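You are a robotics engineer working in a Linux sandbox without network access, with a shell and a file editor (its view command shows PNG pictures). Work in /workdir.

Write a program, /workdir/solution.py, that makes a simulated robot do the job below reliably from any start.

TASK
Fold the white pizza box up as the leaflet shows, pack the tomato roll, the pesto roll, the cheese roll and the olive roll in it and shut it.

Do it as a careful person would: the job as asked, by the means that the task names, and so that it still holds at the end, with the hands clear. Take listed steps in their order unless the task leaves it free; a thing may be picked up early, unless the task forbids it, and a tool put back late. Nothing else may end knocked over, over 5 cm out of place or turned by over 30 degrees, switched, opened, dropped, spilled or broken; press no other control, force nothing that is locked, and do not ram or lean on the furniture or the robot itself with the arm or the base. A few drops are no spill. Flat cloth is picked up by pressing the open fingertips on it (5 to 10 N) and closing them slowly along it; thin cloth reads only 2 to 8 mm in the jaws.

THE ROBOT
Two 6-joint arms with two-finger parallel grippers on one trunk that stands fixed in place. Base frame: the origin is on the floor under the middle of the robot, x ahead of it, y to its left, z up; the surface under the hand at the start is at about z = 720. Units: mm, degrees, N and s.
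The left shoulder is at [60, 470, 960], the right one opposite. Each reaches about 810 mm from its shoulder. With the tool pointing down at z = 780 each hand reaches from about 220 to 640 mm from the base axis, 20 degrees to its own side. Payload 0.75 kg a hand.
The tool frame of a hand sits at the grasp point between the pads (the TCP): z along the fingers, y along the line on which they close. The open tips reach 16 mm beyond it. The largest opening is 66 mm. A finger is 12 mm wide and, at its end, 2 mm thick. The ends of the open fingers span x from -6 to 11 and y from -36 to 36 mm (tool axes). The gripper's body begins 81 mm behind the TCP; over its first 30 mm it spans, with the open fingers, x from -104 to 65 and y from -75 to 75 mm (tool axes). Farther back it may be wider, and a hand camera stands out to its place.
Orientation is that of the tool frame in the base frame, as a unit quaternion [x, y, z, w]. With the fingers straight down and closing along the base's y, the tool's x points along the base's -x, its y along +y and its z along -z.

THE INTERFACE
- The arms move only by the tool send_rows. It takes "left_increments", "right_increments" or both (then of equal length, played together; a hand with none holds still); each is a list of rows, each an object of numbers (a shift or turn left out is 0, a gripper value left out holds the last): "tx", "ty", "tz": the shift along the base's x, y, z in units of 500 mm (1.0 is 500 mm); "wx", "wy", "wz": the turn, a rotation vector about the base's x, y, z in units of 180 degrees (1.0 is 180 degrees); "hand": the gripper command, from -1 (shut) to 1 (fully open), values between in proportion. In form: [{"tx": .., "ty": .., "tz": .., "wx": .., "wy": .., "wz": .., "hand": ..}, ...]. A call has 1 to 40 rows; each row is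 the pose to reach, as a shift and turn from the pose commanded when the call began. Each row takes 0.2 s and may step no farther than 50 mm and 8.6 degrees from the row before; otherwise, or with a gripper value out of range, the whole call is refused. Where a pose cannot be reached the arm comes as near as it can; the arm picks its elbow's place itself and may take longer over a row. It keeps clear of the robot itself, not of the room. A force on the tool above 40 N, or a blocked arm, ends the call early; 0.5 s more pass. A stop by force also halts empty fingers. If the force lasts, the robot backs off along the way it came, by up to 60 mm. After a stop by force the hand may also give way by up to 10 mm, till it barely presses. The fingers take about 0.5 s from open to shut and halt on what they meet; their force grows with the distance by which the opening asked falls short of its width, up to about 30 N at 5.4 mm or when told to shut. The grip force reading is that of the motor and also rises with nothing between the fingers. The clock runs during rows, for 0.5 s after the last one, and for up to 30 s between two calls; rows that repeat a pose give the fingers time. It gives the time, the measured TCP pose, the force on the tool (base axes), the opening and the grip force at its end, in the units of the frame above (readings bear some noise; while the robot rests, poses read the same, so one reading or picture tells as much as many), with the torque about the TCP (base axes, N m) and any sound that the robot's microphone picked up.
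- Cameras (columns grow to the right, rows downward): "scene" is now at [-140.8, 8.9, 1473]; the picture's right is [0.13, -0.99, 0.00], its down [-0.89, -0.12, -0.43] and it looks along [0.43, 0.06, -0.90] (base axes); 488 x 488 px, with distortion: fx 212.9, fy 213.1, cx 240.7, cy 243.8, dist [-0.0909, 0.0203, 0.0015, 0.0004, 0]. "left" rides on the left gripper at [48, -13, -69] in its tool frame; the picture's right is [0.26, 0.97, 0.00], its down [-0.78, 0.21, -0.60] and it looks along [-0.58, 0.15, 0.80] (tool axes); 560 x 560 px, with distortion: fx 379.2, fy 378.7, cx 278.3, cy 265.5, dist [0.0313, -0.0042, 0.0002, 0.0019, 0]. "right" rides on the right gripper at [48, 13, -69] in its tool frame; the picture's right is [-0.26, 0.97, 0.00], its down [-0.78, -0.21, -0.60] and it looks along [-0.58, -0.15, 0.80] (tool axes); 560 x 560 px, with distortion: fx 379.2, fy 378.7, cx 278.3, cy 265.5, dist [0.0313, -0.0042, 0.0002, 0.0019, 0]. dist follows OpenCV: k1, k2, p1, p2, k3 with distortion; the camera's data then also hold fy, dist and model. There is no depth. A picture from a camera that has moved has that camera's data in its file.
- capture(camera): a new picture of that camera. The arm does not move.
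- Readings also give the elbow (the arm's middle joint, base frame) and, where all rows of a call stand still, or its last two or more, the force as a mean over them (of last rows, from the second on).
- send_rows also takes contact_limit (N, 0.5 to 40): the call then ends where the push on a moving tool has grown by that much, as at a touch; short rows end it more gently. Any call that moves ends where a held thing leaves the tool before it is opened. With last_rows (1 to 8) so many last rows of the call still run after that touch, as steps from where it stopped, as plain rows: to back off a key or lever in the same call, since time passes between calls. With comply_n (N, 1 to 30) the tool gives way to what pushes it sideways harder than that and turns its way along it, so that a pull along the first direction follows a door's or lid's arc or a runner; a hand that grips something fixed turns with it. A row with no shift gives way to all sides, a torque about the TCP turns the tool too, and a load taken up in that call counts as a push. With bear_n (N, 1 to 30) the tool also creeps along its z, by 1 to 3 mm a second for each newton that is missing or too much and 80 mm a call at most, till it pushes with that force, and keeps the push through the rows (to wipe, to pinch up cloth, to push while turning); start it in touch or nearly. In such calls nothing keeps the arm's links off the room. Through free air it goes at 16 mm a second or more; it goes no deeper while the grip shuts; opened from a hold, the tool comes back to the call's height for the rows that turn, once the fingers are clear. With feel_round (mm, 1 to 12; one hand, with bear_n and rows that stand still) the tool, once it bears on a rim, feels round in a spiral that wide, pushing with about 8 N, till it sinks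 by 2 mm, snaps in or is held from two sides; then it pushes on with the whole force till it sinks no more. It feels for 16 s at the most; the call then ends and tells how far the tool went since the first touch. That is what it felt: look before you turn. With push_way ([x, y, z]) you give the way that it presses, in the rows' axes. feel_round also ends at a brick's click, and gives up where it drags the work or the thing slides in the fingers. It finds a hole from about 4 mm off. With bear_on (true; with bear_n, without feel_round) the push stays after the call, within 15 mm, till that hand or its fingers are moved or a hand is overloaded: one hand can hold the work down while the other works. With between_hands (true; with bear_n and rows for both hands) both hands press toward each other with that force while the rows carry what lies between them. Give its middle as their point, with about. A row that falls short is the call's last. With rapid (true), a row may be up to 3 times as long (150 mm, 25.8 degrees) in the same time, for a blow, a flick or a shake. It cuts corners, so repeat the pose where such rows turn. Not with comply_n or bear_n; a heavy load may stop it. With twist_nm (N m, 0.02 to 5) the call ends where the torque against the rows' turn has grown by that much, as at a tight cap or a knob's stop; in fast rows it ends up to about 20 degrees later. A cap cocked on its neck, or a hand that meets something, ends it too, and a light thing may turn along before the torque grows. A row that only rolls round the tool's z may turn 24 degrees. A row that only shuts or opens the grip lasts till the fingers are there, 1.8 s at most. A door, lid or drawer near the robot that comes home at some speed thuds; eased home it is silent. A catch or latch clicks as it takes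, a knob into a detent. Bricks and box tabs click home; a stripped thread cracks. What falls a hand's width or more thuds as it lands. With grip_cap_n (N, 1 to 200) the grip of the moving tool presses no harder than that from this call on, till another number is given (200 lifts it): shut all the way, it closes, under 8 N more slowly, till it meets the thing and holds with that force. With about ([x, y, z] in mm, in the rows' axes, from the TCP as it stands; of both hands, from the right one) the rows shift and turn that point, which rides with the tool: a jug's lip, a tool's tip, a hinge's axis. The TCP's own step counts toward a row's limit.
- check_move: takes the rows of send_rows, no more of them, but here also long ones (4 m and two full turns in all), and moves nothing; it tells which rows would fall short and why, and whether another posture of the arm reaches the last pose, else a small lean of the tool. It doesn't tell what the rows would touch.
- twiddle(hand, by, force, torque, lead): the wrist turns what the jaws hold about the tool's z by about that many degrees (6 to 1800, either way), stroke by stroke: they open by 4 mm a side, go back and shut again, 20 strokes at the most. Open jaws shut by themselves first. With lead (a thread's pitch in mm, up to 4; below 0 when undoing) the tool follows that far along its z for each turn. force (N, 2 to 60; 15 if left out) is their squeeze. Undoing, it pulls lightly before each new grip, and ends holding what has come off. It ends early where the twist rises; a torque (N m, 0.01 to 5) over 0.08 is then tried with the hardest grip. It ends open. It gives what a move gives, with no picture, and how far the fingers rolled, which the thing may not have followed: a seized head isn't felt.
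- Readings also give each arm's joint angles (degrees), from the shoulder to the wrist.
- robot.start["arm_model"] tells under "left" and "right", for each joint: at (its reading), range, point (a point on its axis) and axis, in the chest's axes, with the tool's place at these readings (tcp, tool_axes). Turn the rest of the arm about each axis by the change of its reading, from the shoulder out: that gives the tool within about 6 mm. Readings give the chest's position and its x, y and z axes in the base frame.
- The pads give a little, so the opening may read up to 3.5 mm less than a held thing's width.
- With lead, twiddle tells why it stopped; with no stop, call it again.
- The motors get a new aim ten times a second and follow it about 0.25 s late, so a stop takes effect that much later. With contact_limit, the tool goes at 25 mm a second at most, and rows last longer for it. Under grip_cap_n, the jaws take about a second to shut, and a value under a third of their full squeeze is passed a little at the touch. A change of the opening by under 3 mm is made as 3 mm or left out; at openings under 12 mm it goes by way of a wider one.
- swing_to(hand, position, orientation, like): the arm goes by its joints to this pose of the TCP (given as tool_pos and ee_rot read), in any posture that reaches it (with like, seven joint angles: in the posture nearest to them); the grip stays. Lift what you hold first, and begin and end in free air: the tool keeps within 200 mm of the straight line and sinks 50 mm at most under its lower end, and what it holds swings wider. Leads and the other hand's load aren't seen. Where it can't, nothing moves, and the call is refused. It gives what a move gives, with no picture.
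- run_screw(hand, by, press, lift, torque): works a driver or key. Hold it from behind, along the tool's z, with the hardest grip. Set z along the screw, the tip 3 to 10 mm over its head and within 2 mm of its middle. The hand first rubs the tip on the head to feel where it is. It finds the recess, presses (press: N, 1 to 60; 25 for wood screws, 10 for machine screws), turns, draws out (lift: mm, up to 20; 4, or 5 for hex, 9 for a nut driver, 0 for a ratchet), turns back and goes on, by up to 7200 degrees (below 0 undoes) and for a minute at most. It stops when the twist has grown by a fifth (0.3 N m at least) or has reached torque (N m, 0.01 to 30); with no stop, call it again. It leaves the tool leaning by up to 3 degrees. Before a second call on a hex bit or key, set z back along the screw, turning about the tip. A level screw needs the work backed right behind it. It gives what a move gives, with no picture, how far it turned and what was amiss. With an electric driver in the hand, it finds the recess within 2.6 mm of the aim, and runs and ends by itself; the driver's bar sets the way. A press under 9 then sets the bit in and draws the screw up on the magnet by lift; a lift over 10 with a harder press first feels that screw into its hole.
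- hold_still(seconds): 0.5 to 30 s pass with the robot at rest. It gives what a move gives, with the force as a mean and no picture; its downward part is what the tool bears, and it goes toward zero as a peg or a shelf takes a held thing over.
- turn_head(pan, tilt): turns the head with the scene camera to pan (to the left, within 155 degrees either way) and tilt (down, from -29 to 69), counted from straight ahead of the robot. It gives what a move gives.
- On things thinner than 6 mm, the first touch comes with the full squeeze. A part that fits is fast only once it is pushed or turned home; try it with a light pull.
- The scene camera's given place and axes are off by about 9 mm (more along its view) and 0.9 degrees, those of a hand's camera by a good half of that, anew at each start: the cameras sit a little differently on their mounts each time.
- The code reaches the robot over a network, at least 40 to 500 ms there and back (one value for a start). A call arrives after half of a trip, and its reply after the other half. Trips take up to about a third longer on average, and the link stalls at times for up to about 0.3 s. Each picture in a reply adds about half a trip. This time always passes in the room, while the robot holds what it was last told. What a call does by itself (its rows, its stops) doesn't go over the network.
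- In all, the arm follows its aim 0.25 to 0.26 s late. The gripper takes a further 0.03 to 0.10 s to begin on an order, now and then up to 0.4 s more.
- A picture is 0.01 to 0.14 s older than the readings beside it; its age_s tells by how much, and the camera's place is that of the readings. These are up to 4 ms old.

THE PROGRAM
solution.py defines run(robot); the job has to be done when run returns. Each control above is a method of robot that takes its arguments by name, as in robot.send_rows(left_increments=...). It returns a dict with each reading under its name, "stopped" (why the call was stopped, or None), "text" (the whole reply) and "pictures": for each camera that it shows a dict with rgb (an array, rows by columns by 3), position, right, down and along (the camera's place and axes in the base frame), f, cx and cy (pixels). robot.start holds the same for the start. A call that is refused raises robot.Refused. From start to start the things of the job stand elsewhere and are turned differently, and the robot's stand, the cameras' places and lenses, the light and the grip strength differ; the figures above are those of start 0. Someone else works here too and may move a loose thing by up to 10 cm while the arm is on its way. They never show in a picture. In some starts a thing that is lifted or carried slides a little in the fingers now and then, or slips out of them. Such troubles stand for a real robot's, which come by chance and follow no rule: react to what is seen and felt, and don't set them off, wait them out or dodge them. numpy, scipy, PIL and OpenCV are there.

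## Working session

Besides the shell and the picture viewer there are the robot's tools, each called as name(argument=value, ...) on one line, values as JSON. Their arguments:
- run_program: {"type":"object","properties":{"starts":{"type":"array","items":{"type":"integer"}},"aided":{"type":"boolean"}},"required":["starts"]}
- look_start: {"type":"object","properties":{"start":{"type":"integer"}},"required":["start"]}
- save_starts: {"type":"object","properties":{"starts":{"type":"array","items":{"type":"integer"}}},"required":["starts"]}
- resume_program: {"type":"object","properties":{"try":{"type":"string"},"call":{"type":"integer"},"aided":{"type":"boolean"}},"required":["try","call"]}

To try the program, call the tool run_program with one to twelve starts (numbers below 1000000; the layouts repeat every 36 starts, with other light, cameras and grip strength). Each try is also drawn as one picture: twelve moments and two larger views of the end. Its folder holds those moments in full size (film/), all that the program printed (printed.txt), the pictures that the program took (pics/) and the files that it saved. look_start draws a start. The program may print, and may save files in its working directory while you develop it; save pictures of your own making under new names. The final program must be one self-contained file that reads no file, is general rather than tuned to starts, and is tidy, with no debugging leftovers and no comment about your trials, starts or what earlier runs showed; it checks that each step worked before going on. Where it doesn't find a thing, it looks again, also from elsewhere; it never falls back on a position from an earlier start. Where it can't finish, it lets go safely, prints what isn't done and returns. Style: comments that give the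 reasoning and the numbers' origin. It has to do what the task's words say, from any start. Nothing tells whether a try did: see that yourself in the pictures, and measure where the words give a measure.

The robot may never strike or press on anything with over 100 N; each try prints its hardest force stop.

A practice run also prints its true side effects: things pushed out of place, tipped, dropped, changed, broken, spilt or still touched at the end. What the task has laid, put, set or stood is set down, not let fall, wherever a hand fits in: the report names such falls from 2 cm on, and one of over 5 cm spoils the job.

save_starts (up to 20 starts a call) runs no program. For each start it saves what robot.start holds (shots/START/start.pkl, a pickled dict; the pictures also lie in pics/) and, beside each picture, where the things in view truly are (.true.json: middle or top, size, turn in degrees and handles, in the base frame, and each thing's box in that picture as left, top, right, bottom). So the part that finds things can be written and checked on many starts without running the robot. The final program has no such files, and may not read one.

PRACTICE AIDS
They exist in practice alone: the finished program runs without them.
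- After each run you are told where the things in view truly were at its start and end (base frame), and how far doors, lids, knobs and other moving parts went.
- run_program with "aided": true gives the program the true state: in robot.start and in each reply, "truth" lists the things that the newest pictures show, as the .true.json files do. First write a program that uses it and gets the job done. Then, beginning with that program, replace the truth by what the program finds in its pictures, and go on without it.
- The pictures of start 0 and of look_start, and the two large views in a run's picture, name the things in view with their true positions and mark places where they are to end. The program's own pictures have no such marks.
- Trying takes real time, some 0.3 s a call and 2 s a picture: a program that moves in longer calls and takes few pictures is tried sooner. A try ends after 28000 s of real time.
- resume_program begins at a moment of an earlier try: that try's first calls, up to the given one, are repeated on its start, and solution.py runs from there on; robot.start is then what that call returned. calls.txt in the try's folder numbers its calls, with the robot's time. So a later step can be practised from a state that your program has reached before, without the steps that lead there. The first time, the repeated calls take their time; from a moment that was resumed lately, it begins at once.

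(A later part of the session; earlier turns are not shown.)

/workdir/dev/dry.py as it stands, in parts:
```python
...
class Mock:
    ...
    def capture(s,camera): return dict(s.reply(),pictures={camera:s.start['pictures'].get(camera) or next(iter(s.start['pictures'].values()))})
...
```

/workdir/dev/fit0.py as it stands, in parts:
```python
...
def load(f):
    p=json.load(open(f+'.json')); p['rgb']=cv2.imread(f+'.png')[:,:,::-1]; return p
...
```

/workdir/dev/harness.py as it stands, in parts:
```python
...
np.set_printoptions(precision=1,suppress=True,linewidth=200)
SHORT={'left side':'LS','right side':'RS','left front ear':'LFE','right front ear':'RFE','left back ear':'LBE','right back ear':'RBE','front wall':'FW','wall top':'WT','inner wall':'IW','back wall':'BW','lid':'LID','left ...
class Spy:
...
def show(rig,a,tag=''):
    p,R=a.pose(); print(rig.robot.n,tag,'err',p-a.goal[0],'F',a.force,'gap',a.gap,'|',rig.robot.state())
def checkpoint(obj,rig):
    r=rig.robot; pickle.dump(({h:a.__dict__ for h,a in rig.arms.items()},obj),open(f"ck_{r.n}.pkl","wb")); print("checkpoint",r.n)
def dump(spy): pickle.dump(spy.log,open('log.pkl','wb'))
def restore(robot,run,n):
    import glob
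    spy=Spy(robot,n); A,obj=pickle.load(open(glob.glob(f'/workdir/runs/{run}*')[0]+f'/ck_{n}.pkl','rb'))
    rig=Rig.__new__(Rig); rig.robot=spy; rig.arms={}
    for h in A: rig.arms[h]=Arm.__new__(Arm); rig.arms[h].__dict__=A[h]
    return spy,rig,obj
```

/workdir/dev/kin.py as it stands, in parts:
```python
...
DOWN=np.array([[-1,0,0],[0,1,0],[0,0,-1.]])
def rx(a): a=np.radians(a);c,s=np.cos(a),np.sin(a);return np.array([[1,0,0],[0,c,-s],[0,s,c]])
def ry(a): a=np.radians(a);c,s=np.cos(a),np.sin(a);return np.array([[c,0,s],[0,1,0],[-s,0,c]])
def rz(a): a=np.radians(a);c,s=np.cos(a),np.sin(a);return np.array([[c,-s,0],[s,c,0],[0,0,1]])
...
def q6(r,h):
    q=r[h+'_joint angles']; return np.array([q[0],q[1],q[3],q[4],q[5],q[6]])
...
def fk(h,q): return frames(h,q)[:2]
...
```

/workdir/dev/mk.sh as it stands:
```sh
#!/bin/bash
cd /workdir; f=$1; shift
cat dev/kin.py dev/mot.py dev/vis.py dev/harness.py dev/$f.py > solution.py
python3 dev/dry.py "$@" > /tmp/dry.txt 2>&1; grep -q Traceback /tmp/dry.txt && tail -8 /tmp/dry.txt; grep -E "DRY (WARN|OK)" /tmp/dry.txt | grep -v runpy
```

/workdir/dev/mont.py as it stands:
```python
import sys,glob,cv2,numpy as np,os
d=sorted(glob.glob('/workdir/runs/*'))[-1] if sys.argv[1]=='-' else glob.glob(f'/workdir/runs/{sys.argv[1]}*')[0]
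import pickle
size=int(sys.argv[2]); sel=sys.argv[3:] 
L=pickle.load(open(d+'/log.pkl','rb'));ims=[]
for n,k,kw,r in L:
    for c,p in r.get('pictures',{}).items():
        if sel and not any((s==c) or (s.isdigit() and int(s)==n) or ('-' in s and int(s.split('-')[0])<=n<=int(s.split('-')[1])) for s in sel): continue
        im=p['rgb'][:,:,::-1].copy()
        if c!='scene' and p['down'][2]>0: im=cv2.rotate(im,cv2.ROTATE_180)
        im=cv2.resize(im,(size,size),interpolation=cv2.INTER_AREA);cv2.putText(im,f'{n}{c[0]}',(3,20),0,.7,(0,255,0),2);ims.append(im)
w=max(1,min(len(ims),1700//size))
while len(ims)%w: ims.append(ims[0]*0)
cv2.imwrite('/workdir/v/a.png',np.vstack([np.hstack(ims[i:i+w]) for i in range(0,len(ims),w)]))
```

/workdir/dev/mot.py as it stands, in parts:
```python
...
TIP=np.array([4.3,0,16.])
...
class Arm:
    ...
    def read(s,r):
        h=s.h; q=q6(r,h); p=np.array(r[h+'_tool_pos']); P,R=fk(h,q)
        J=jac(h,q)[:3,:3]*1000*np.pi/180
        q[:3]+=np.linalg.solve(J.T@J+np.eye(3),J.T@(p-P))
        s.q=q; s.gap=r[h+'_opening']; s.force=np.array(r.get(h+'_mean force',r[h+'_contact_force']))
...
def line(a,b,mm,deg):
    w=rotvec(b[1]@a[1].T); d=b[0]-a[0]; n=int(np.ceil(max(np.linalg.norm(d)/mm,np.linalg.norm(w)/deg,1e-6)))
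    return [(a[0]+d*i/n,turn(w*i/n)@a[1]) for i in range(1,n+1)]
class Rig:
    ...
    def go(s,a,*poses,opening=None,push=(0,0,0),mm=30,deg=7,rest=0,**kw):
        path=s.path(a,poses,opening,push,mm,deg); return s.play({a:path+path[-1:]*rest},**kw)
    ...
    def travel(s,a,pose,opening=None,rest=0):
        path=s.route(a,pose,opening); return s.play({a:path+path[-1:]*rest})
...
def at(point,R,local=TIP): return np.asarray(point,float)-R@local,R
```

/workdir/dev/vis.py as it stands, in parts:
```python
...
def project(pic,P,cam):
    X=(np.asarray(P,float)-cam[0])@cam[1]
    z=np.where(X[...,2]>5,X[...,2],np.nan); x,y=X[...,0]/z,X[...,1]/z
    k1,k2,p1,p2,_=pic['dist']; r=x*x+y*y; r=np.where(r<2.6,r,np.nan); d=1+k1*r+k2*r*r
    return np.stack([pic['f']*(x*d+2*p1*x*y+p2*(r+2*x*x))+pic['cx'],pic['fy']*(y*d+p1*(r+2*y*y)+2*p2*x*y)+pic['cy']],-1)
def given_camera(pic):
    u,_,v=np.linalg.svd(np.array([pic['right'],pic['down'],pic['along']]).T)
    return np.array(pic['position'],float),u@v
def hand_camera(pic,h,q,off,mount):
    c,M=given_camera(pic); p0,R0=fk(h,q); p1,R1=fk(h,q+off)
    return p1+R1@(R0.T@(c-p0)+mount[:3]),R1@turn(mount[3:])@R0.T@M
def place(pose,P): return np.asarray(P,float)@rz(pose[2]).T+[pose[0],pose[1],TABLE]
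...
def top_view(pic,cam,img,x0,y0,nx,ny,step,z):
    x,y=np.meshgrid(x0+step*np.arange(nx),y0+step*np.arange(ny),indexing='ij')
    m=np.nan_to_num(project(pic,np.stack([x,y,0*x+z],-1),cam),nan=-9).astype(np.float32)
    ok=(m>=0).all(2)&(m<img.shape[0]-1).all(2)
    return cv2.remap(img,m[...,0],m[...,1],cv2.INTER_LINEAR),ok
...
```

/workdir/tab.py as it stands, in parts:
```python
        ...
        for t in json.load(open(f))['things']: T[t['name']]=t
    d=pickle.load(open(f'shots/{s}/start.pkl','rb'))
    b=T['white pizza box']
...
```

run_program(starts=[35], aided=true)

```text
start 35: the program ran to its end; ended at 57 s after 31 calls; force stops 0; side effects: none; picture: runs/008_start35/film.png
truly, at the start (base frame, mm): white pizza box middle [417.0, 109.0, 721.0], turned 4.0 degrees; tomato roll middle [300.0, -289.0, 742.0], turned 177.0 degrees; white pizza box inside top [417.0, 111.0, 723.0], turned 4.0 degrees; pesto roll middle [390.0, -294.0, 742.0], turned -103.0 degrees; cheese roll middle [306.0, -193.0, 742.0], turned -23.0 degrees; olive roll middle [396.0, -198.0, 742.0], turned 57.0 degrees; white pizza box left side middle [293.0, 100.0, 721.0], turned to 0.0 degrees (shut 90.0, open 0.0); white pizza box left front ear middle [302.0, -19.0, 721.0], turned to -0.0 degrees (shut 90.0, open 0.0); white pizza box front wall middle [426.0, -10.0, 721.0], turned to -0.0 degrees (shut 90.0, open 0.0); white pizza box wall top middle [428.0, -39.0, 721.0], turned to -0.0 degrees (shut 90.0, open 0.0); white pizza box inner wall middle [430.0, -67.0, 721.0], turned to -0.0 degrees (shut 90.0, open 0.0); white pizza box left back ear middle [284.0, 219.0, 721.0], turned to 0.0 degrees (shut 90.0, open 0.0); white pizza box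 back wall middle [409.0, 229.0, 721.0], turned to -0.0 degrees (shut 90.0, open 0.0); serving board middle [348.0, -243.0, 726.0], turned 177.0 degrees; white pizza box right side middle [542.0, 119.0, 721.0], turned to 0.0 degrees (shut 90.0, open 0.0); white pizza box right front ear middle [550.0, -1.0, 721.0], turned to -0.0 degrees (shut 90.0, open 0.0)
truly, at the end (base frame, mm): white pizza box middle [417.0, 109.0, 721.0], turned 4.0 degrees; tomato roll middle [300.0, -289.0, 742.0], turned 177.0 degrees; white pizza box inside top [417.0, 111.0, 723.0], turned 4.0 degrees; pesto roll middle [390.0, -294.0, 742.0], turned -103.0 degrees; cheese roll middle [306.0, -193.0, 742.0], turned -23.0 degrees; olive roll middle [396.0, -198.0, 742.0], turned 57.0 degrees; white pizza box lid flap middle [392.0, 453.0, 721.0], turned to 0.0 degrees (shut 90.0, open 0.0); white pizza box lid middle [400.0, 343.0, 721.0], turned to 0.0 degrees (shut 90.0, open 0.0); white pizza box right lid wing middle [514.0, 355.0, 721.0], turned to 0.0 degrees (shut 90.0, open 0.0); white pizza box left lid wing middle [286.0, 338.0, 721.0], turned to 0.0 degrees (shut 90.0, open 0.0); serving board middle [348.0, -243.0, 726.0], turned 177.0 degrees; white pizza box back wall middle [409.0, 229.0, 721.0], turned to -0.0 degrees (shut 90.0, open 0.0); white pizza box right back ear middle [533.0, 237.0, 721.0], turned to 0.0 degrees (shut 90.0, open 0.0); white pizza box left back ear middle [284.0, 219.0, 721.0], turned to 0.0 degrees (shut 90.0, open 0.0); teal gym shorts middle [659.0, -324.0, 754.0], its own corners (two of the hem, then the upper outer ends) [[613.0, -314.0, 721.0], [622.0, -443.0, 721.0], [726.0, -443.0, 725.0], [752.0, -294.0, 722.0]], the middle of its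 top edge [679.0, -400.0, 721.0], 18% lying open; white pizza box right side middle [542.0, 119.0, 721.0], turned to 0.0 degrees (shut 90.0, open 0.0)
truly, parts that move: white pizza box left side turns from 90 (shut) to 0 (open) degrees: 0 at the start, 0 to 0 on the way, 0 at the end; white pizza box left front ear turns from 90 (shut) to 0 (open) degrees: -0 at the start, -0 to -0 on the way, -0 at the end; white pizza box front wall turns from 90 (shut) to 0 (open) degrees: -0 at the start, -0 to -0 on the way, -0 at the end; white pizza box wall top turns from 90 (shut) to 0 (open) degrees: -0 at the start, -0 to -0 on the way, -0 at the end; white pizza box inner wall turns from 90 (shut) to 0 (open) degrees: -0 at the start, -0 to -0 on the way, -0 at the end; white pizza box left back ear turns from 90 (shut) to 0 (open) degrees: 0 at the start, 0 to 0 on the way, 0 at the end; white pizza box back wall turns from 90 (shut) to 0 (open) degrees: -0 at the start, -0 to -0 on the way, -0 at the end; white pizza box right side turns from 90 (shut) to 0 (open) degrees: 0 at the start, 0 to 0 on the way, 0 at the end
left 0 204 0.17 [425.  97.   2.] [405.3 105.6   1.9] [-0.06, -0.93, -0.43, 1.35, 3.69, -0.07, 0.43, 0.02, -1.41, 0.02, 0.05, -0.0]
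left 1 285 0.21 [409.3 105.6   1.9] [403.1 105.6   3.2] [0.01, -0.6, -0.64, 2.12, 3.61, 1.28, 2.57, -1.09, -2.06, -0.36, -0.06, -0.03]
left 2 137 0.26 [403.1 101.6   3.2] [406.3 104.1   3.8] [0.01, -0.54, 0.22, 2.01, 2.48, 1.85, 0.57, -2.72, -7.83, -0.38, 0.07, 0.0]
left 3 194 0.38 [410.3 104.1   3.8] [407.  105.    3.5] [0.0, -0.11, -0.13, 1.79, 2.69, 1.48, 2.21, -1.55, -8.91, -0.17, -0.1, -0.04]
left 4 140 0.39 [407.  105.    3.5] [406.9 104.9   3.4] [-0.0, -0.14, -0.09, 1.83, 2.67, 1.44, 2.05, -1.56, -9.09, -0.18, -0.09, -0.04]
left 5 157 0.39 [406.9 104.9   3.4] [406.6 104.7   3.4] [-0.0, -0.15, -0.08, 1.88, 2.68, 1.41, 2.19, -1.63, -9.02, -0.21, -0.12, -0.04]
left 6 151 0.42 [406.6 104.7   3.4] [406.7 104.9   3.5] [0.0, -0.2, -0.03, 1.88, 2.63, 1.58, 1.94, -1.71, -9.1, -0.21, -0.08, -0.02]
right 0 257 0.36 [438.7 108.9  -0.5] [407.2 105.4   3.6] [-0.28, 0.44, 0.48, 1.85, 1.85, -3.6, 0.71, -0.62, 0.73, -0.07, 0.02, -0.08]
right 1 214 0.36 [411.2 109.4   3.6] [410.3 108.3   4.1] [-0.61, 0.25, 0.92, 1.47, 1.64, -4.53, -2.8, -0.04, -0.52, -0.21, -0.08, -0.14]
right 2 149 0.34 [410.3 108.3   4.1] [410.1 108.2   4.1] [-0.63, 0.0, 0.63, 1.49, 1.99, -4.57, -3.56, -0.14, 3.52, -0.2, 0.0, -0.15]
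right 3 267 0.35 [406.1 108.2   4.1] [411.5 109.5   4.3] [-0.79, 0.03, 0.23, 1.59, 2.09, -4.73, -5.27, -0.04, 4.45, -0.06, 0.31, -0.17]
right 4 86 0.37 [411.5 109.5   4.3] [411.5 109.5   4.2] [-0.77, 0.05, 0.2, 1.58, 2.14, -4.68, -5.23, -0.63, 4.38, -0.19, 0.27, -0.15]
right 5 201 0.36 [411.5 109.5   4.2] [411.7 109.6   4.2] [-0.8, 0.08, 0.2, 1.61, 2.07, -4.69, -5.33, -0.42, 4.18, -0.16, 0.31, -0.18]
right 6 178 0.36 [411.7 109.6   4.2] [411.6 109.5   4.2] [-0.8, 0.05, 0.22, 1.62, 2.07, -4.68, -5.3, -0.32, 4.27, -0.16, 0.31, -0.17]
[411.6 109.5   4.2] box [417.0, 109.0, 721.0] y4 t0 
checkpoint 31
```

```bash
cd /workdir; python3 dev/mont.py - 240
```

```text
(no output)
```

View /workdir/v/a.png

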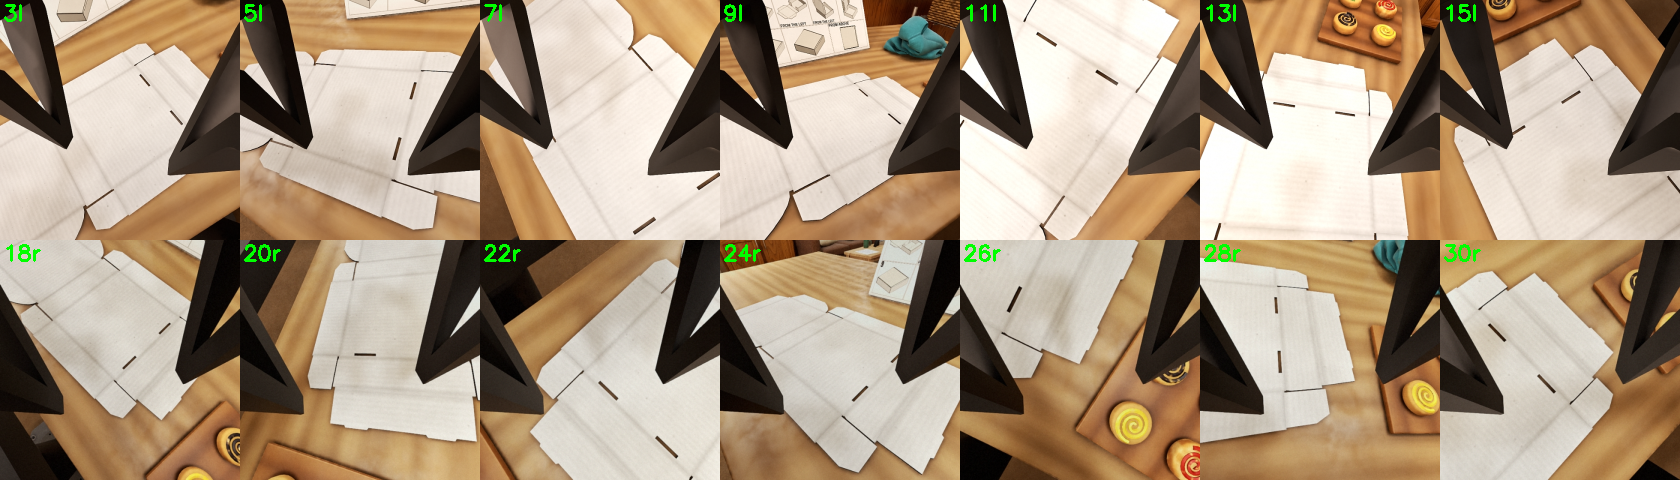

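```bash
cd /workdir; cat > dev/lib.py <<'E'
import glob
for _f in ('kin','mot','vis','harness'): exec(open(f'/workdir/dev/{_f}.py').read())
def rdir(n): return glob.glob(f'/workdir/runs/{n}*')[0]
def shots(n):
    out=[];st={}
    for i,k,kw,r in pickle.load(open(rdir(n)+'/log.pkl','rb')):
        st={**st,**r}
        if k=='capture': out.append((i,kw['camera'],r['pictures'][kw['camera']],st))
    return out
def grid(ims,w,name='a'):
    ims=list(ims)
    while len(ims)%w: ims.append(ims[0]*0)
    cv2.imwrite(f'/workdir/v/{name}.png',np.vstack([np.hstack(ims[i:i+w]) for i in range(0,len(ims),w)]))
E
cat > dev/a9.py <<'E'
exec(open('/workdir/dev/lib.py').read())
A,pose=pickle.load(open(rdir('008')+'/ck_31.pkl','rb'));S={i:(h,p,st) for i,h,p,st in shots('008')}
C=[S[7]+(A['left']['mount'],),S[22]+(A['right']['mount'],)]
L=pickle.load(open('runs/005_start0/log.pkl','rb'));R_=[{**L[i-1][3],**L[i][3]} for i in range(len(L)) if L[i][0]=='cap' and L[i][1]=='left'][-6]
C.append(('left',R_['pictures']['left'],R_,np.array([-.13,0,1.8,-.1,-.52,-.13])))
out=[]
for s in (1,-1):
  for h,pic,st,m in C:
    q=q6(st,h);cam=hand_camera(pic,h,q,np.zeros(6),m);p,R=fk(h,q);cam=(R.T@(cam[0]-p),R.T@cam[1])
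    z,x=np.meshgrid(np.arange(-30,25,.1),np.arange(-15,25,.1))
    mm=np.nan_to_num(project(pic,np.stack([x,s*(33+.07*(15-z)),z],-1),cam),nan=-1).astype(np.float32)
    im=cv2.remap(pic['rgb'][:,:,::-1].copy(),mm[...,0],mm[...,1],cv2.INTER_CUBIC);im=(255*(im/255)**.6).astype(np.uint8)
    im[::50]=(255,0,0);im[:,::50]=(255,0,0);im[150]=(0,0,255);im[:,300]=(0,0,255);out.append(im)
grid(out,3)
E
python3 dev/a9.py
```

```text
(no output)
```

View /workdir/v/a.png

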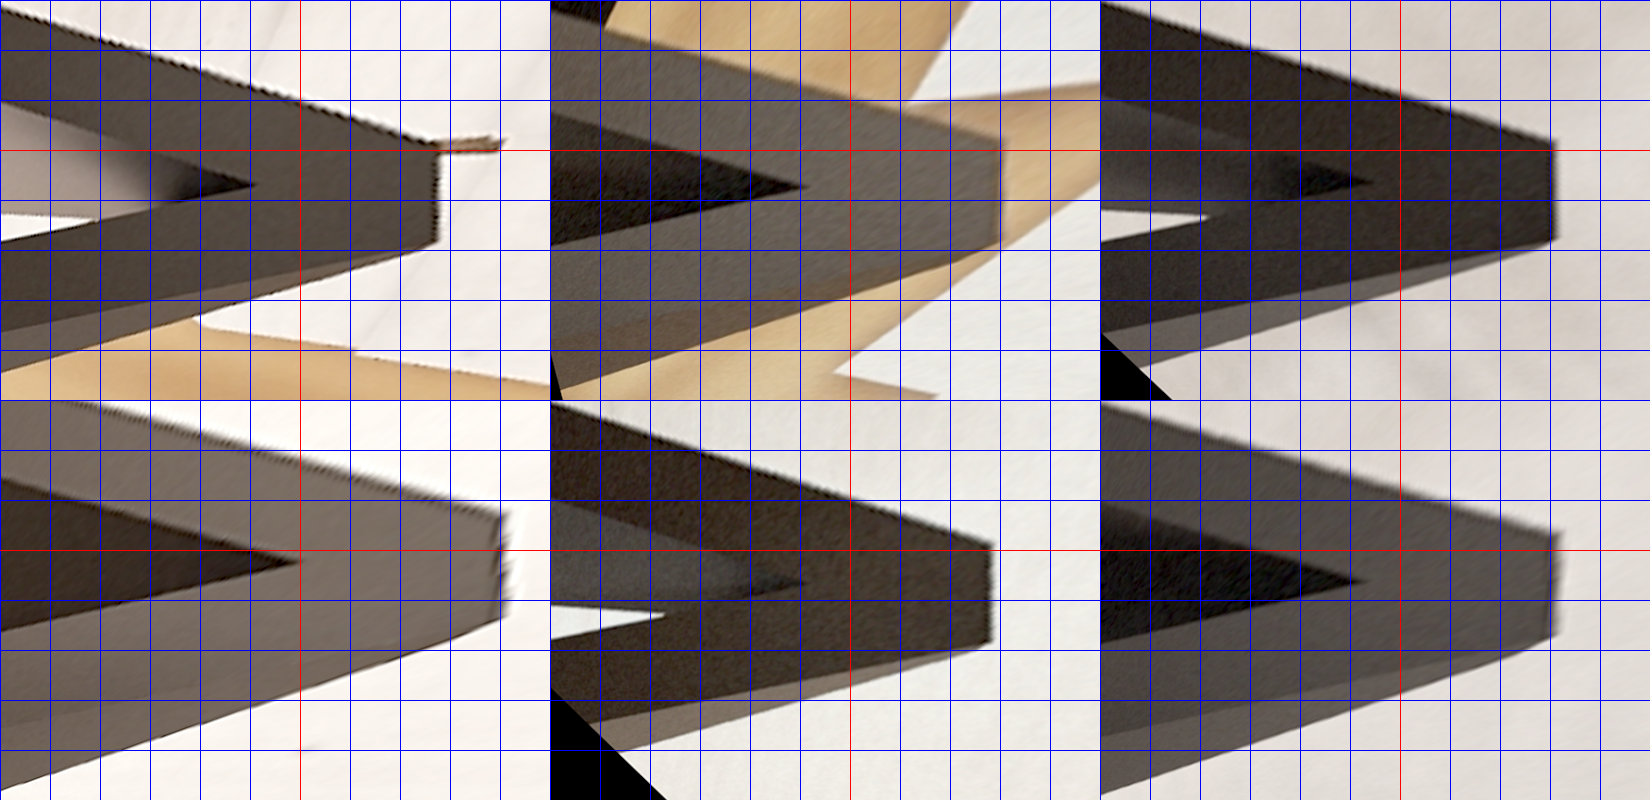

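```bash
cd /workdir; cat > dev/a10.py <<'E'
exec(open('/workdir/dev/lib.py').read())
out=[]
for s in range(36):
    st=pickle.load(open(f'shots/{s}/start.pkl','rb'));pic=st['pictures']['scene']
    im,ok=top_view(pic,given_camera(pic),pic['rgb'][:,:,::-1].copy(),100,-600,180,320,5,720)
    im=im[::-1,::-1].copy()
    for x in range(200,1000,100): cv2.line(im,(0,179-(x-100)//5),(12 if x%200 else 320,179-(x-100)//5),(255,100,0),1)
    for y in (-400,0,400,800): cv2.line(im,(319-(y+600)//5,0),(319-(y+600)//5,180),(255,100,0),1)
    cv2.putText(im,str(s),(2,15),0,.5,(0,255,0),2);out.append(im)
grid(out,6)
E
python3 dev/a10.py
```

```text
(no output)
```

View /workdir/v/a.png

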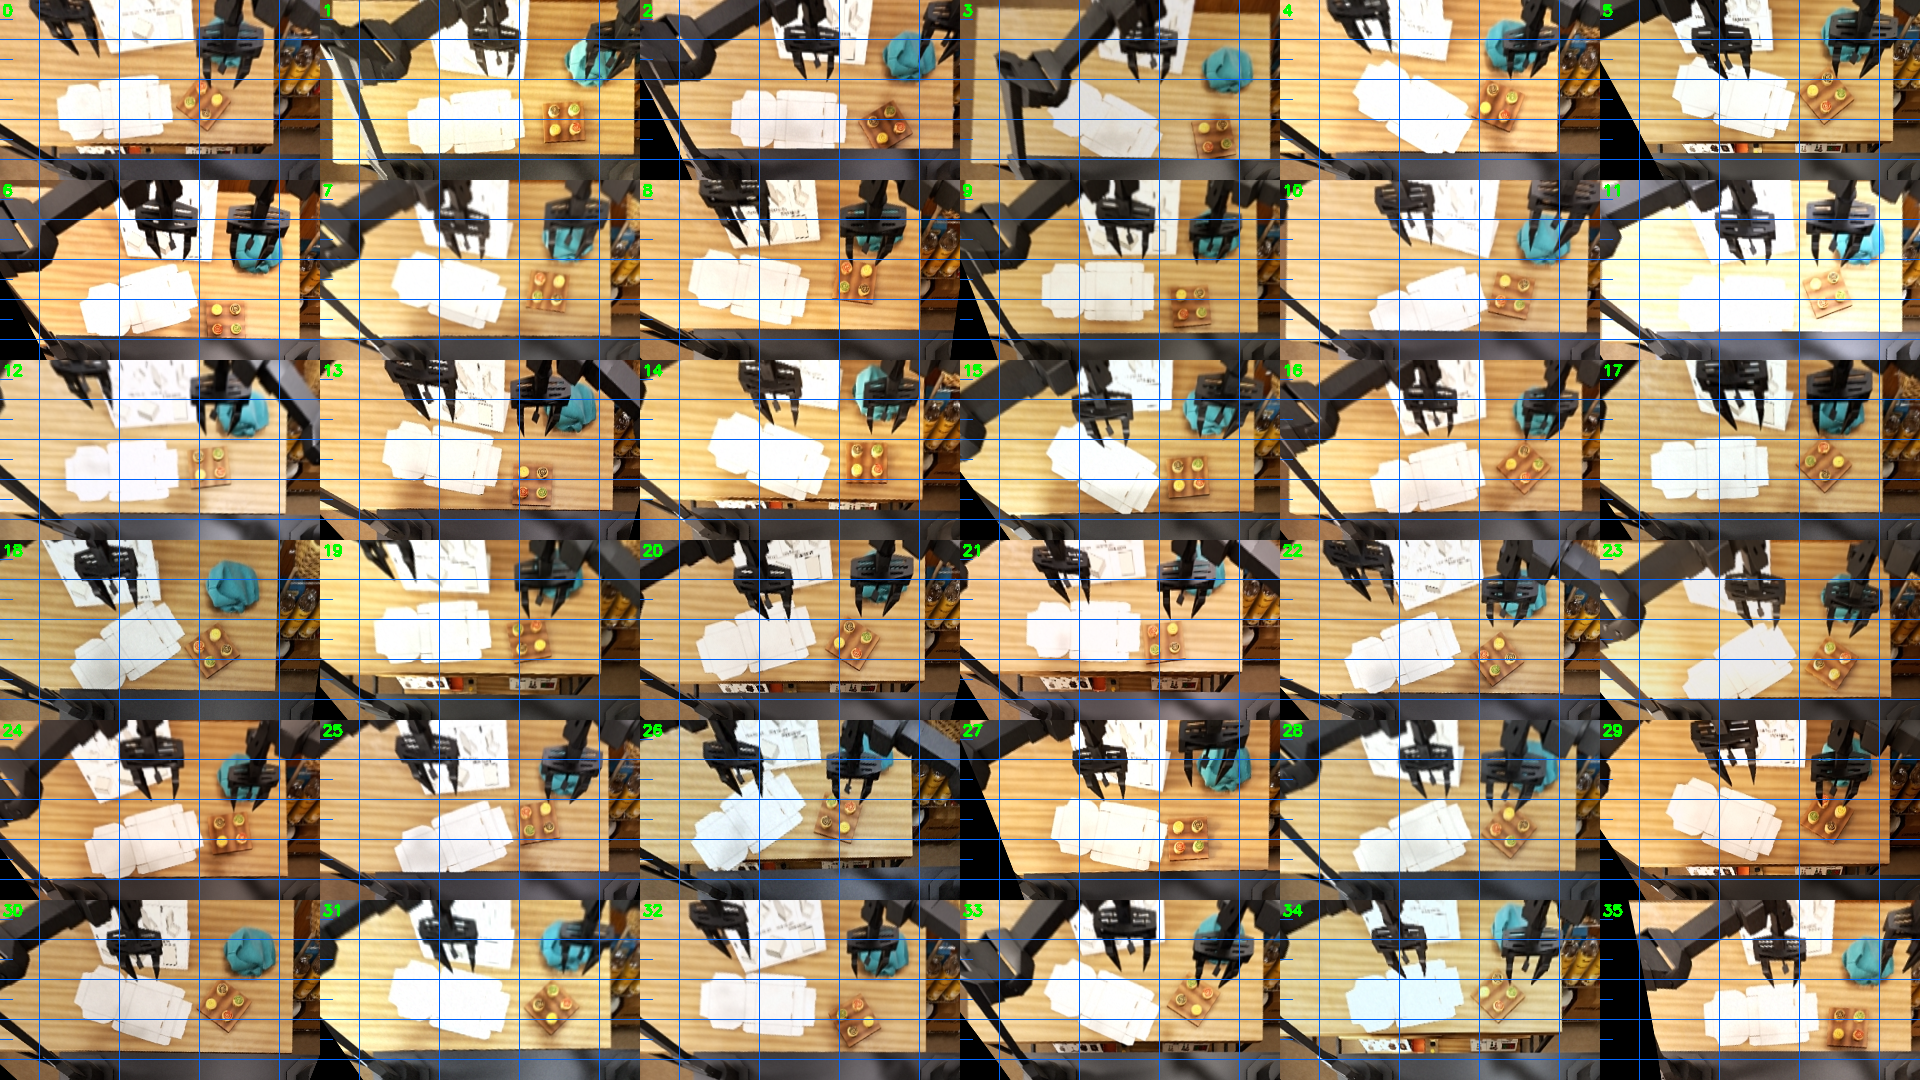

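```bash
cd /workdir; sed -i "s/'right lid wing':'RW'/'right lid wing':'RW','lid flap':'LF'/" dev/harness.py; cat > dev/e5.py <<'E'
def run(robot):
    spy,rig,pose=restore(robot,'008',31); L=rig.arms['left']; Rr=rig.arms['right']
    def box():
        t=spy.T['']; return np.array([t['centre'][0]-5.4,t['centre'][1]+.5,t['yaw']])
    try:
        rig.travel(Rr,(np.array([430,0,830.]),rz(85)@ry(-30)@DOWN))
        R=rz(pose[2])@DOWN; p=place(pose,[0,80,3])
        rig.travel(L,at(p+[0,0,60],R)); rig.go(L,at(p+[0,0,10],R),mm=10); rig.go(L,at(p,R),mm=3,push=(0,0,-4)); spy.capture(camera='right'); show(rig,L,'down')
        new=np.array([410,280,0.]); R=DOWN; p=place(new,[0,80,3])
        rig.go(L,at(p,R),mm=8,push=(0,0,-4)); show(rig,L,'dragged')
        rig.go(L,at(p+[0,0,40],R),mm=10); spy.capture(camera='right'); show(rig,L,'up')
        b=box(); near=TIP+[0,-33,0]
        def pose(t,z=0,u=88,o=66): return at(place(b,[u,0,3+z]),rz(b[2])@ry(-t)@rz(-90)@DOWN,TIP+[0,-o/2,0])
        rig.travel(L,pose(-4,40)); rig.go(L,pose(-4,10),mm=6); show(rig,L)
        checkpoint(b,rig)
        rig.go(L,pose(-4,0),mm=3,push=(0,0,-4),rest=1); show(rig,L,'press')
        for i in range(3):
            rig.go(L,pose(-4,0),opening=0,grip_cap_n=4,push=(0,0,-4),rest=5); show(rig,L,'close'); print(spy.last['left_grasp_force'])
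        spy.capture(camera='left'); o=L.gap
        for t in (0,3,6,12,18,24,30):
            rig.go(L,pose(t,0,o=o),deg=1.5,push=(0,0,-4)); spy.capture(camera='right'); show(rig,L,f't{t}')
        rig.go(L,L.goal,opening=66,rest=4,push=(0,0,-4)); show(rig,L,'open')
        rig.go(L,pose(30,60)); spy.capture(camera='right'); show(rig,L,'up')
    finally: dump(spy)
E
dev/mk.sh e5 008 31
```

```text
   DRY WARN call 9 left {'reach', 'limit1', 'straight'} [ 36.  71.  24.  -0.  85. -46.]
   DRY WARN call 10 left {'reach'} [ 36.  71.  24.  -0.  85. -46.]
   DRY WARN call 11 left {'reach'} [ 36.  71.  24.  -0.  85. -46.]
   DRY WARN call 12 left {'reach'} [ 36.  71.  24.  -0.  85. -46.]
   DRY WARN call 13 left {'reach'} [ 36.  71.  24.  -0.  85. -46.]
   DRY WARN call 14 left {'reach'} [ 36.  71.  24.  -0.  85. -46.]
   DRY WARN call 16 left {'limit1'} [ 40.  60.  51.  -3.  65. -48.]
DRY OK 32 calls 41 s
```

resume_program(try="008_start35", call=31, aided=true)

```text
start 35: the program ran to its end; ended at 112 s after 32 calls; force stops 0; side effects: none; picture: runs/009_start35/film.png
truly, at the start (base frame, mm): white pizza box middle [417.0, 109.0, 721.0], turned 4.0 degrees; tomato roll middle [300.0, -289.0, 742.0], turned 177.0 degrees; white pizza box inside top [417.0, 111.0, 723.0], turned 4.0 degrees; pesto roll middle [390.0, -294.0, 742.0], turned -103.0 degrees; cheese roll middle [306.0, -193.0, 742.0], turned -23.0 degrees; olive roll middle [396.0, -198.0, 742.0], turned 57.0 degrees; white pizza box left side middle [293.0, 100.0, 721.0], turned to 0.0 degrees (shut 90.0, open 0.0); white pizza box left front ear middle [302.0, -19.0, 721.0], turned to -0.0 degrees (shut 90.0, open 0.0); white pizza box front wall middle [426.0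, -10.0, 721.0], turned to -0.0 degrees (shut 90.0, open 0.0); white pizza box wall top middle [428.0, -39.0, 721.0], turned to -0.0 degrees (shut 90.0, open 0.0); white pizza box inner wall middle [430.0, -67.0, 721.0], turned to -0.0 degrees (shut 90.0, open 0.0); white pizza box left back ear middle [284.0, 219.0, 721.0], turned to 0.0 degrees (shut 90.0, open 0.0); white pizza box back wall middle [409.0, 229.0, 721.0], turned to -0.0 degrees (shut 90.0, open 0.0); serving board middle [348.0, -243.0, 726.0], turned 177.0 degrees; white pizza box right side middle [542.0, 119.0, 721.0], turned to 0.0 degrees (shut 90.0, open 0.0); white pizza box right front ear middle [550.0, -1.0, 721.0], turned to -0.0 degrees (shut 90.0, open 0.0)
truly, at the end (base frame, mm): white pizza box middle [410.0, 232.0, 722.0], turned 2.0 degrees; tomato roll middle [300.0, -289.0, 742.0], turned 177.0 degrees; white pizza box inside top [410.0, 234.0, 723.0], turned 2.0 degrees; pesto roll middle [390.0, -294.0, 742.0], turned -103.0 degrees; cheese roll middle [306.0, -193.0, 742.0], turned -23.0 degrees; olive roll middle [396.0, -198.0, 742.0], turned 57.0 degrees; white pizza box right side middle [534.0, 235.0, 722.0], turned to 0.0 degrees (shut 90.0, open 0.0); white pizza box inner wall middle [415.0, 55.0, 722.0], turned to 0.0 degrees (shut 90.0, open 0.0); white pizza box wall top middle [414.0, 83.0, 722.0], turned to 0.0 degrees (shut 90.0, open 0.0); white pizza box right front ear middle [538.0, 115.0, 722.0], turned to 0.0 degrees (shut 90.0, open 0.0); white pizza box right back ear middle [531.0, 355.0, 722.0], turned to 0.1 degrees (shut 90.0, open 0.0); white pizza box front wall middle [413.0, 112.0, 722.0], turned to 0.0 degrees (shut 90.0, open 0.0); white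 pizza box back wall middle [406.0, 352.0, 721.0], turned to -0.0 degrees (shut 90.0, open 0.0); white pizza box left front ear middle [289.0, 108.0, 722.0], turned to 0.0 degrees (shut 90.0, open 0.0); white pizza box right lid wing middle [518.0, 473.0, 722.0], turned to 0.0 degrees (shut 90.0, open 0.0); white pizza box left side middle [285.0, 228.0, 722.0], turned to 0.0 degrees (shut 90.0, open 0.0)
truly, parts that move: white pizza box left side turns from 90 (shut) to 0 (open) degrees: 0 at the start, 0 to 0 on the way, 0 at the end; white pizza box left front ear turns from 90 (shut) to 0 (open) degrees: -0 at the start, -0 to -0 on the way, 0 at the end; white pizza box front wall turns from 90 (shut) to 0 (open) degrees: -0 at the start, -0 to -0 on the way, 0 at the end; white pizza box wall top turns from 90 (shut) to 0 (open) degrees: -0 at the start, -0 to -0 on the way, 0 at the end; white pizza box inner wall turns from 90 (shut) to 0 (open) degrees: -0 at the start, -0 to -0 on the way, 0 at the end; white pizza box left back ear turns from 90 (shut) to 0 (open) degrees: 0 at the start, 0 to 0 on the way, 0 at the end; white pizza box back wall turns from 90 (shut) to 0 (open) degrees: -0 at the start, -0 to -0 on the way, -0 at the end; white pizza box right side turns from 90 (shut) to 0 (open) degrees: 0 at the start, 0 to 0 on the way, 0 at the end
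36 down err [-1.6 -0.4  0.7] F [-12.5  11.2  17.7] gap 65.0 | box [419.0, 107.0, 721.0] y4 t0 
37 dragged err [ 2.7 -3.5  1.5] F [11.5 -8.3  2.9] gap 65.4 | box [428.0, 229.0, 722.0] y2 t0 
39 up err [-0.1  1.7 -4.3] F [-2.   0.8 -9.5] gap 66.1 | box [428.0, 231.0, 722.0] y2 t0 
41  err [-1.8 -1.  -2.5] F [-11.2   5.6   5.5] gap 66.1 | box [428.0, 231.0, 722.0] y2 t0 
checkpoint 41
42 press err [-0.5 -1.   2.7] F [-21.1  10.1  16. ] gap 64.2 | box [428.0, 231.0, 722.0] y2 t0 
43 close err [ 4.  -1.1  2.2] F [ 1.1  0.5 14.2] gap 50.5 | box [430.0, 230.0, 721.0] y2 t0 
2.3
44 close err [ 4.  -1.1  2.2] F [ 4.3 -1.2 14.4] gap 50.5 | box [430.0, 230.0, 721.0] y2 t0 
2.6
45 close err [ 4.  -1.1  2.2] F [ 4.4 -0.9 14.4] gap 50.5 | box [430.0, 230.0, 721.0] y2 t0 
2.8
48 t0 err [ 1.2 -0.   1.8] F [10.5 -5.1  0. ] gap 35.0 | box [423.0, 231.0, 722.0] y2 t0 
50 t3 err [-0.5 -1.2  0.3] F [13.  -6.4 -0.4] gap 0.0 | box [428.0, 230.0, 721.0] y3 t0 
52 t6 err [-0.1 -1.1 -0.9] F [ 18.3 -10.3  -2.9] gap 0.0 | box [428.0, 230.0, 721.0] y3 t0 
54 t12 err [-1.1 -0.1 -3.4] F [19.3 -9.8 -4.6] gap 0.0 | box [427.0, 231.0, 721.0] y3 t0 
56 t18 err [-1.8  1.  -5.5] F [ 17.5 -10.   -5.8] gap 0.0 | box [427.0, 232.0, 721.0] y3 t0 
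58 t24 err [-1.5  1.9 -7.7] F [15.5 -9.8 -8.5] gap 0.0 | box [426.0, 232.0, 721.0] y3 t0 
60 t30 err [-2.9  2.8 -9.5] F [ 13.9  -9.1 -10. ] gap 0.0 | box [426.0, 232.0, 722.0] y3 t0 
61 open err [ 2.8 -2.6  6.7] F [ 7.1 -3.  -1. ] gap 65.7 | box [413.0, 231.0, 722.0] y2 t0 
63 up err [ 1.3  0.6 -5.8] F [-3.3  2.2 -8.5] gap 65.7 | box [410.0, 232.0, 722.0] y2 t0
```

```bash
cd /workdir; python3 dev/mont.py - 420; tail -2 $(ls -d runs/*|tail -1)/calls.txt
```

```text
62 111.5 s send_rows
63 111.8 s capture
```

View /workdir/v/a.png

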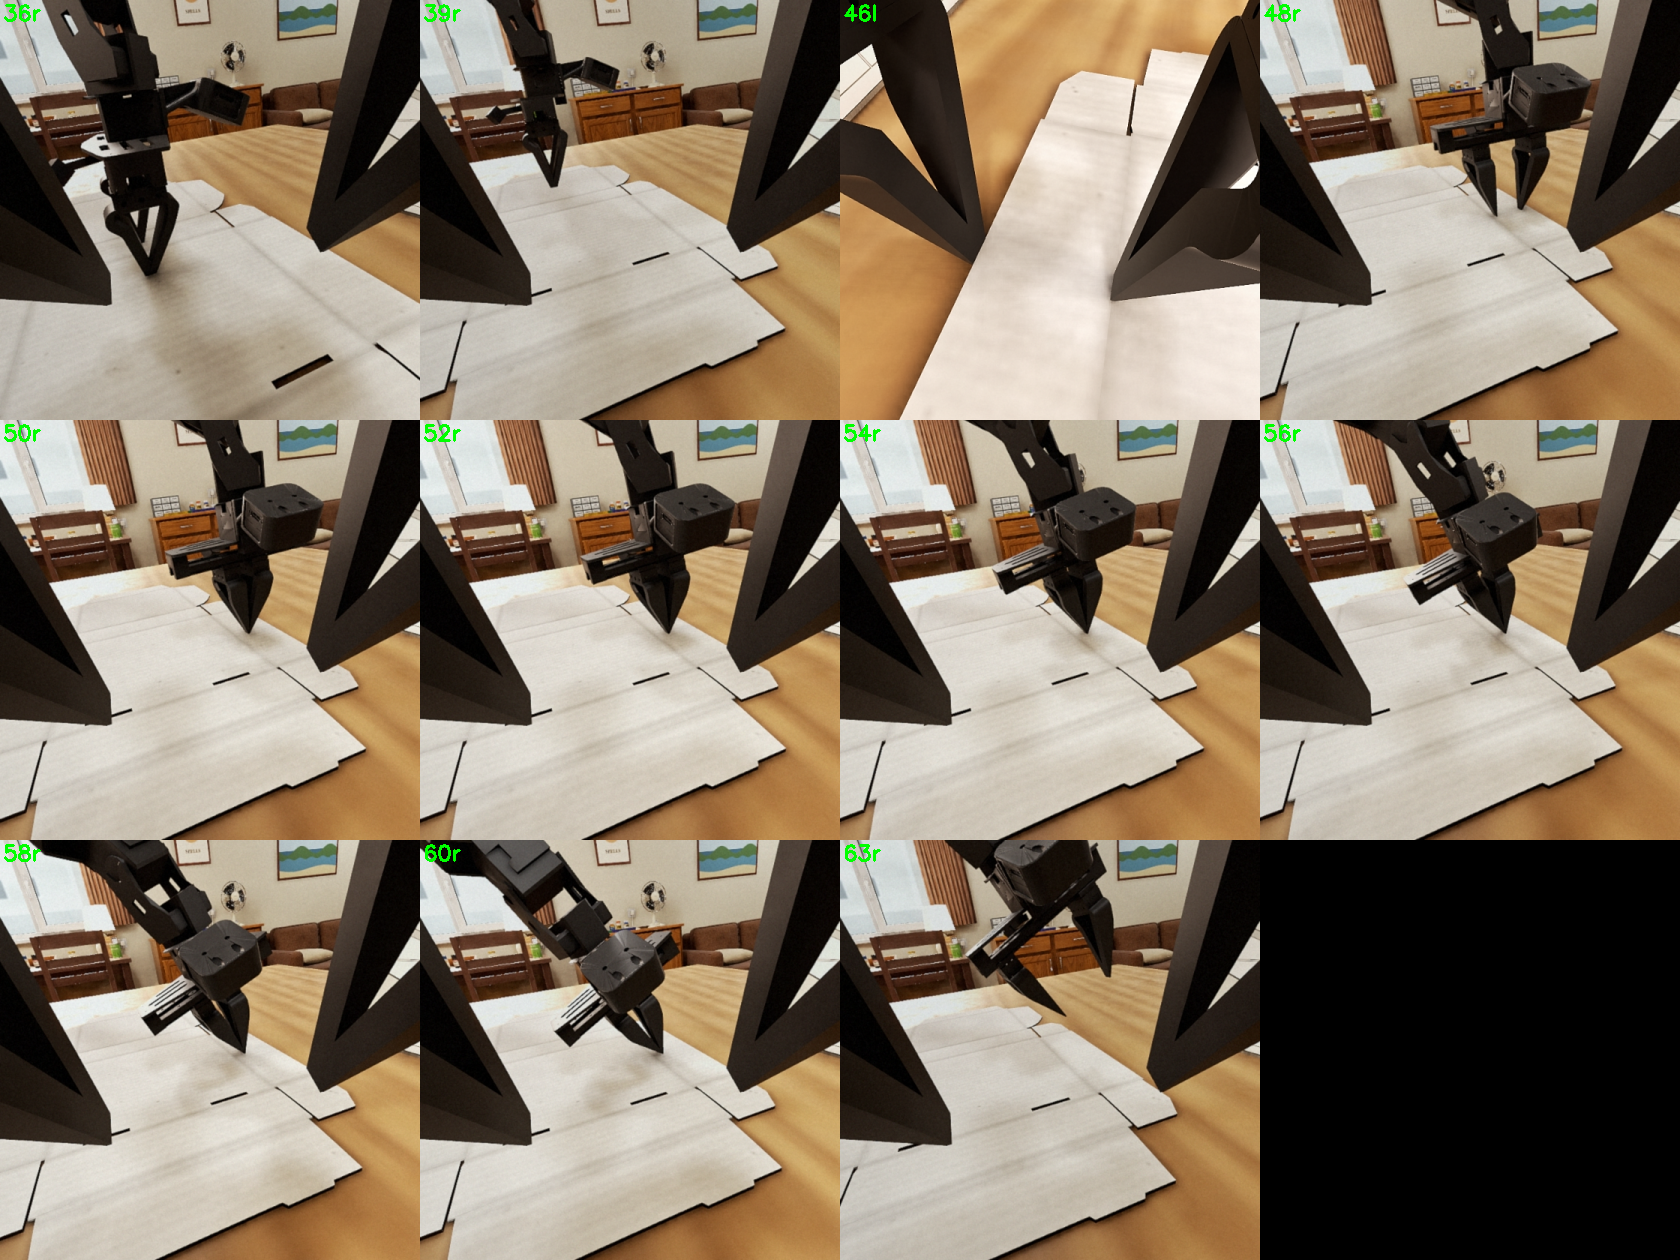

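```bash
cd /workdir; cat > dev/e6.py <<'E'
def run(robot):
    spy,rig,b=restore(robot,'009',41); L=rig.arms['left']; Rr=rig.arms['right']
    try:
        rig.go(L,(L.goal[0]+[0,0,40],L.goal[1]))
        R=rz(b[2]-90)@ry(-25)@DOWN; p=place(b,[0,-40,3])
        rig.travel(L,at(p+[0,0,40],R),opening=0); rig.go(L,at(p+[0,0,8],R),mm=10); rig.go(L,at(p,R),mm=3,push=(0,0,-6)); show(rig,L,'hold')
        def pose(v,z,t=55): return at(place(b,[0,v,z]),rz(b[2])@rx(t)@DOWN,TIP+[0,-35,0])
        rig.travel(Rr,pose(-212,40)); rig.go(Rr,pose(-212,8),mm=8); show(rig,Rr,'hover'); checkpoint(b,rig)
        rig.go(Rr,pose(-212,0),mm=3,push=(0,0,-2)); spy.capture(camera='right'); spy.capture(camera='left'); show(rig,Rr,'table')
        for v in (-204,-201,-198,-195,-190):
            rig.go(Rr,pose(v,0),mm=2,push=(0,0,-2),rest=1); show(rig,Rr,f'v{v}')
        spy.capture(camera='right'); spy.capture(camera='left')
        for v,z in ((-190,2),(-190,5),(-188,10),(-184,20),(-175,30)):
            rig.go(Rr,pose(v,z),mm=2,rest=1); show(rig,Rr,f'v{v} z{z}')
            if z in (5,30): spy.capture(camera='left')
        rig.go(Rr,pose(-230,30),mm=10); show(rig,Rr,'back'); spy.capture(camera='left')
    finally: dump(spy)
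E
dev/mk.sh e6 009 41
```

```text
DRY OK 25 calls 29 s
```

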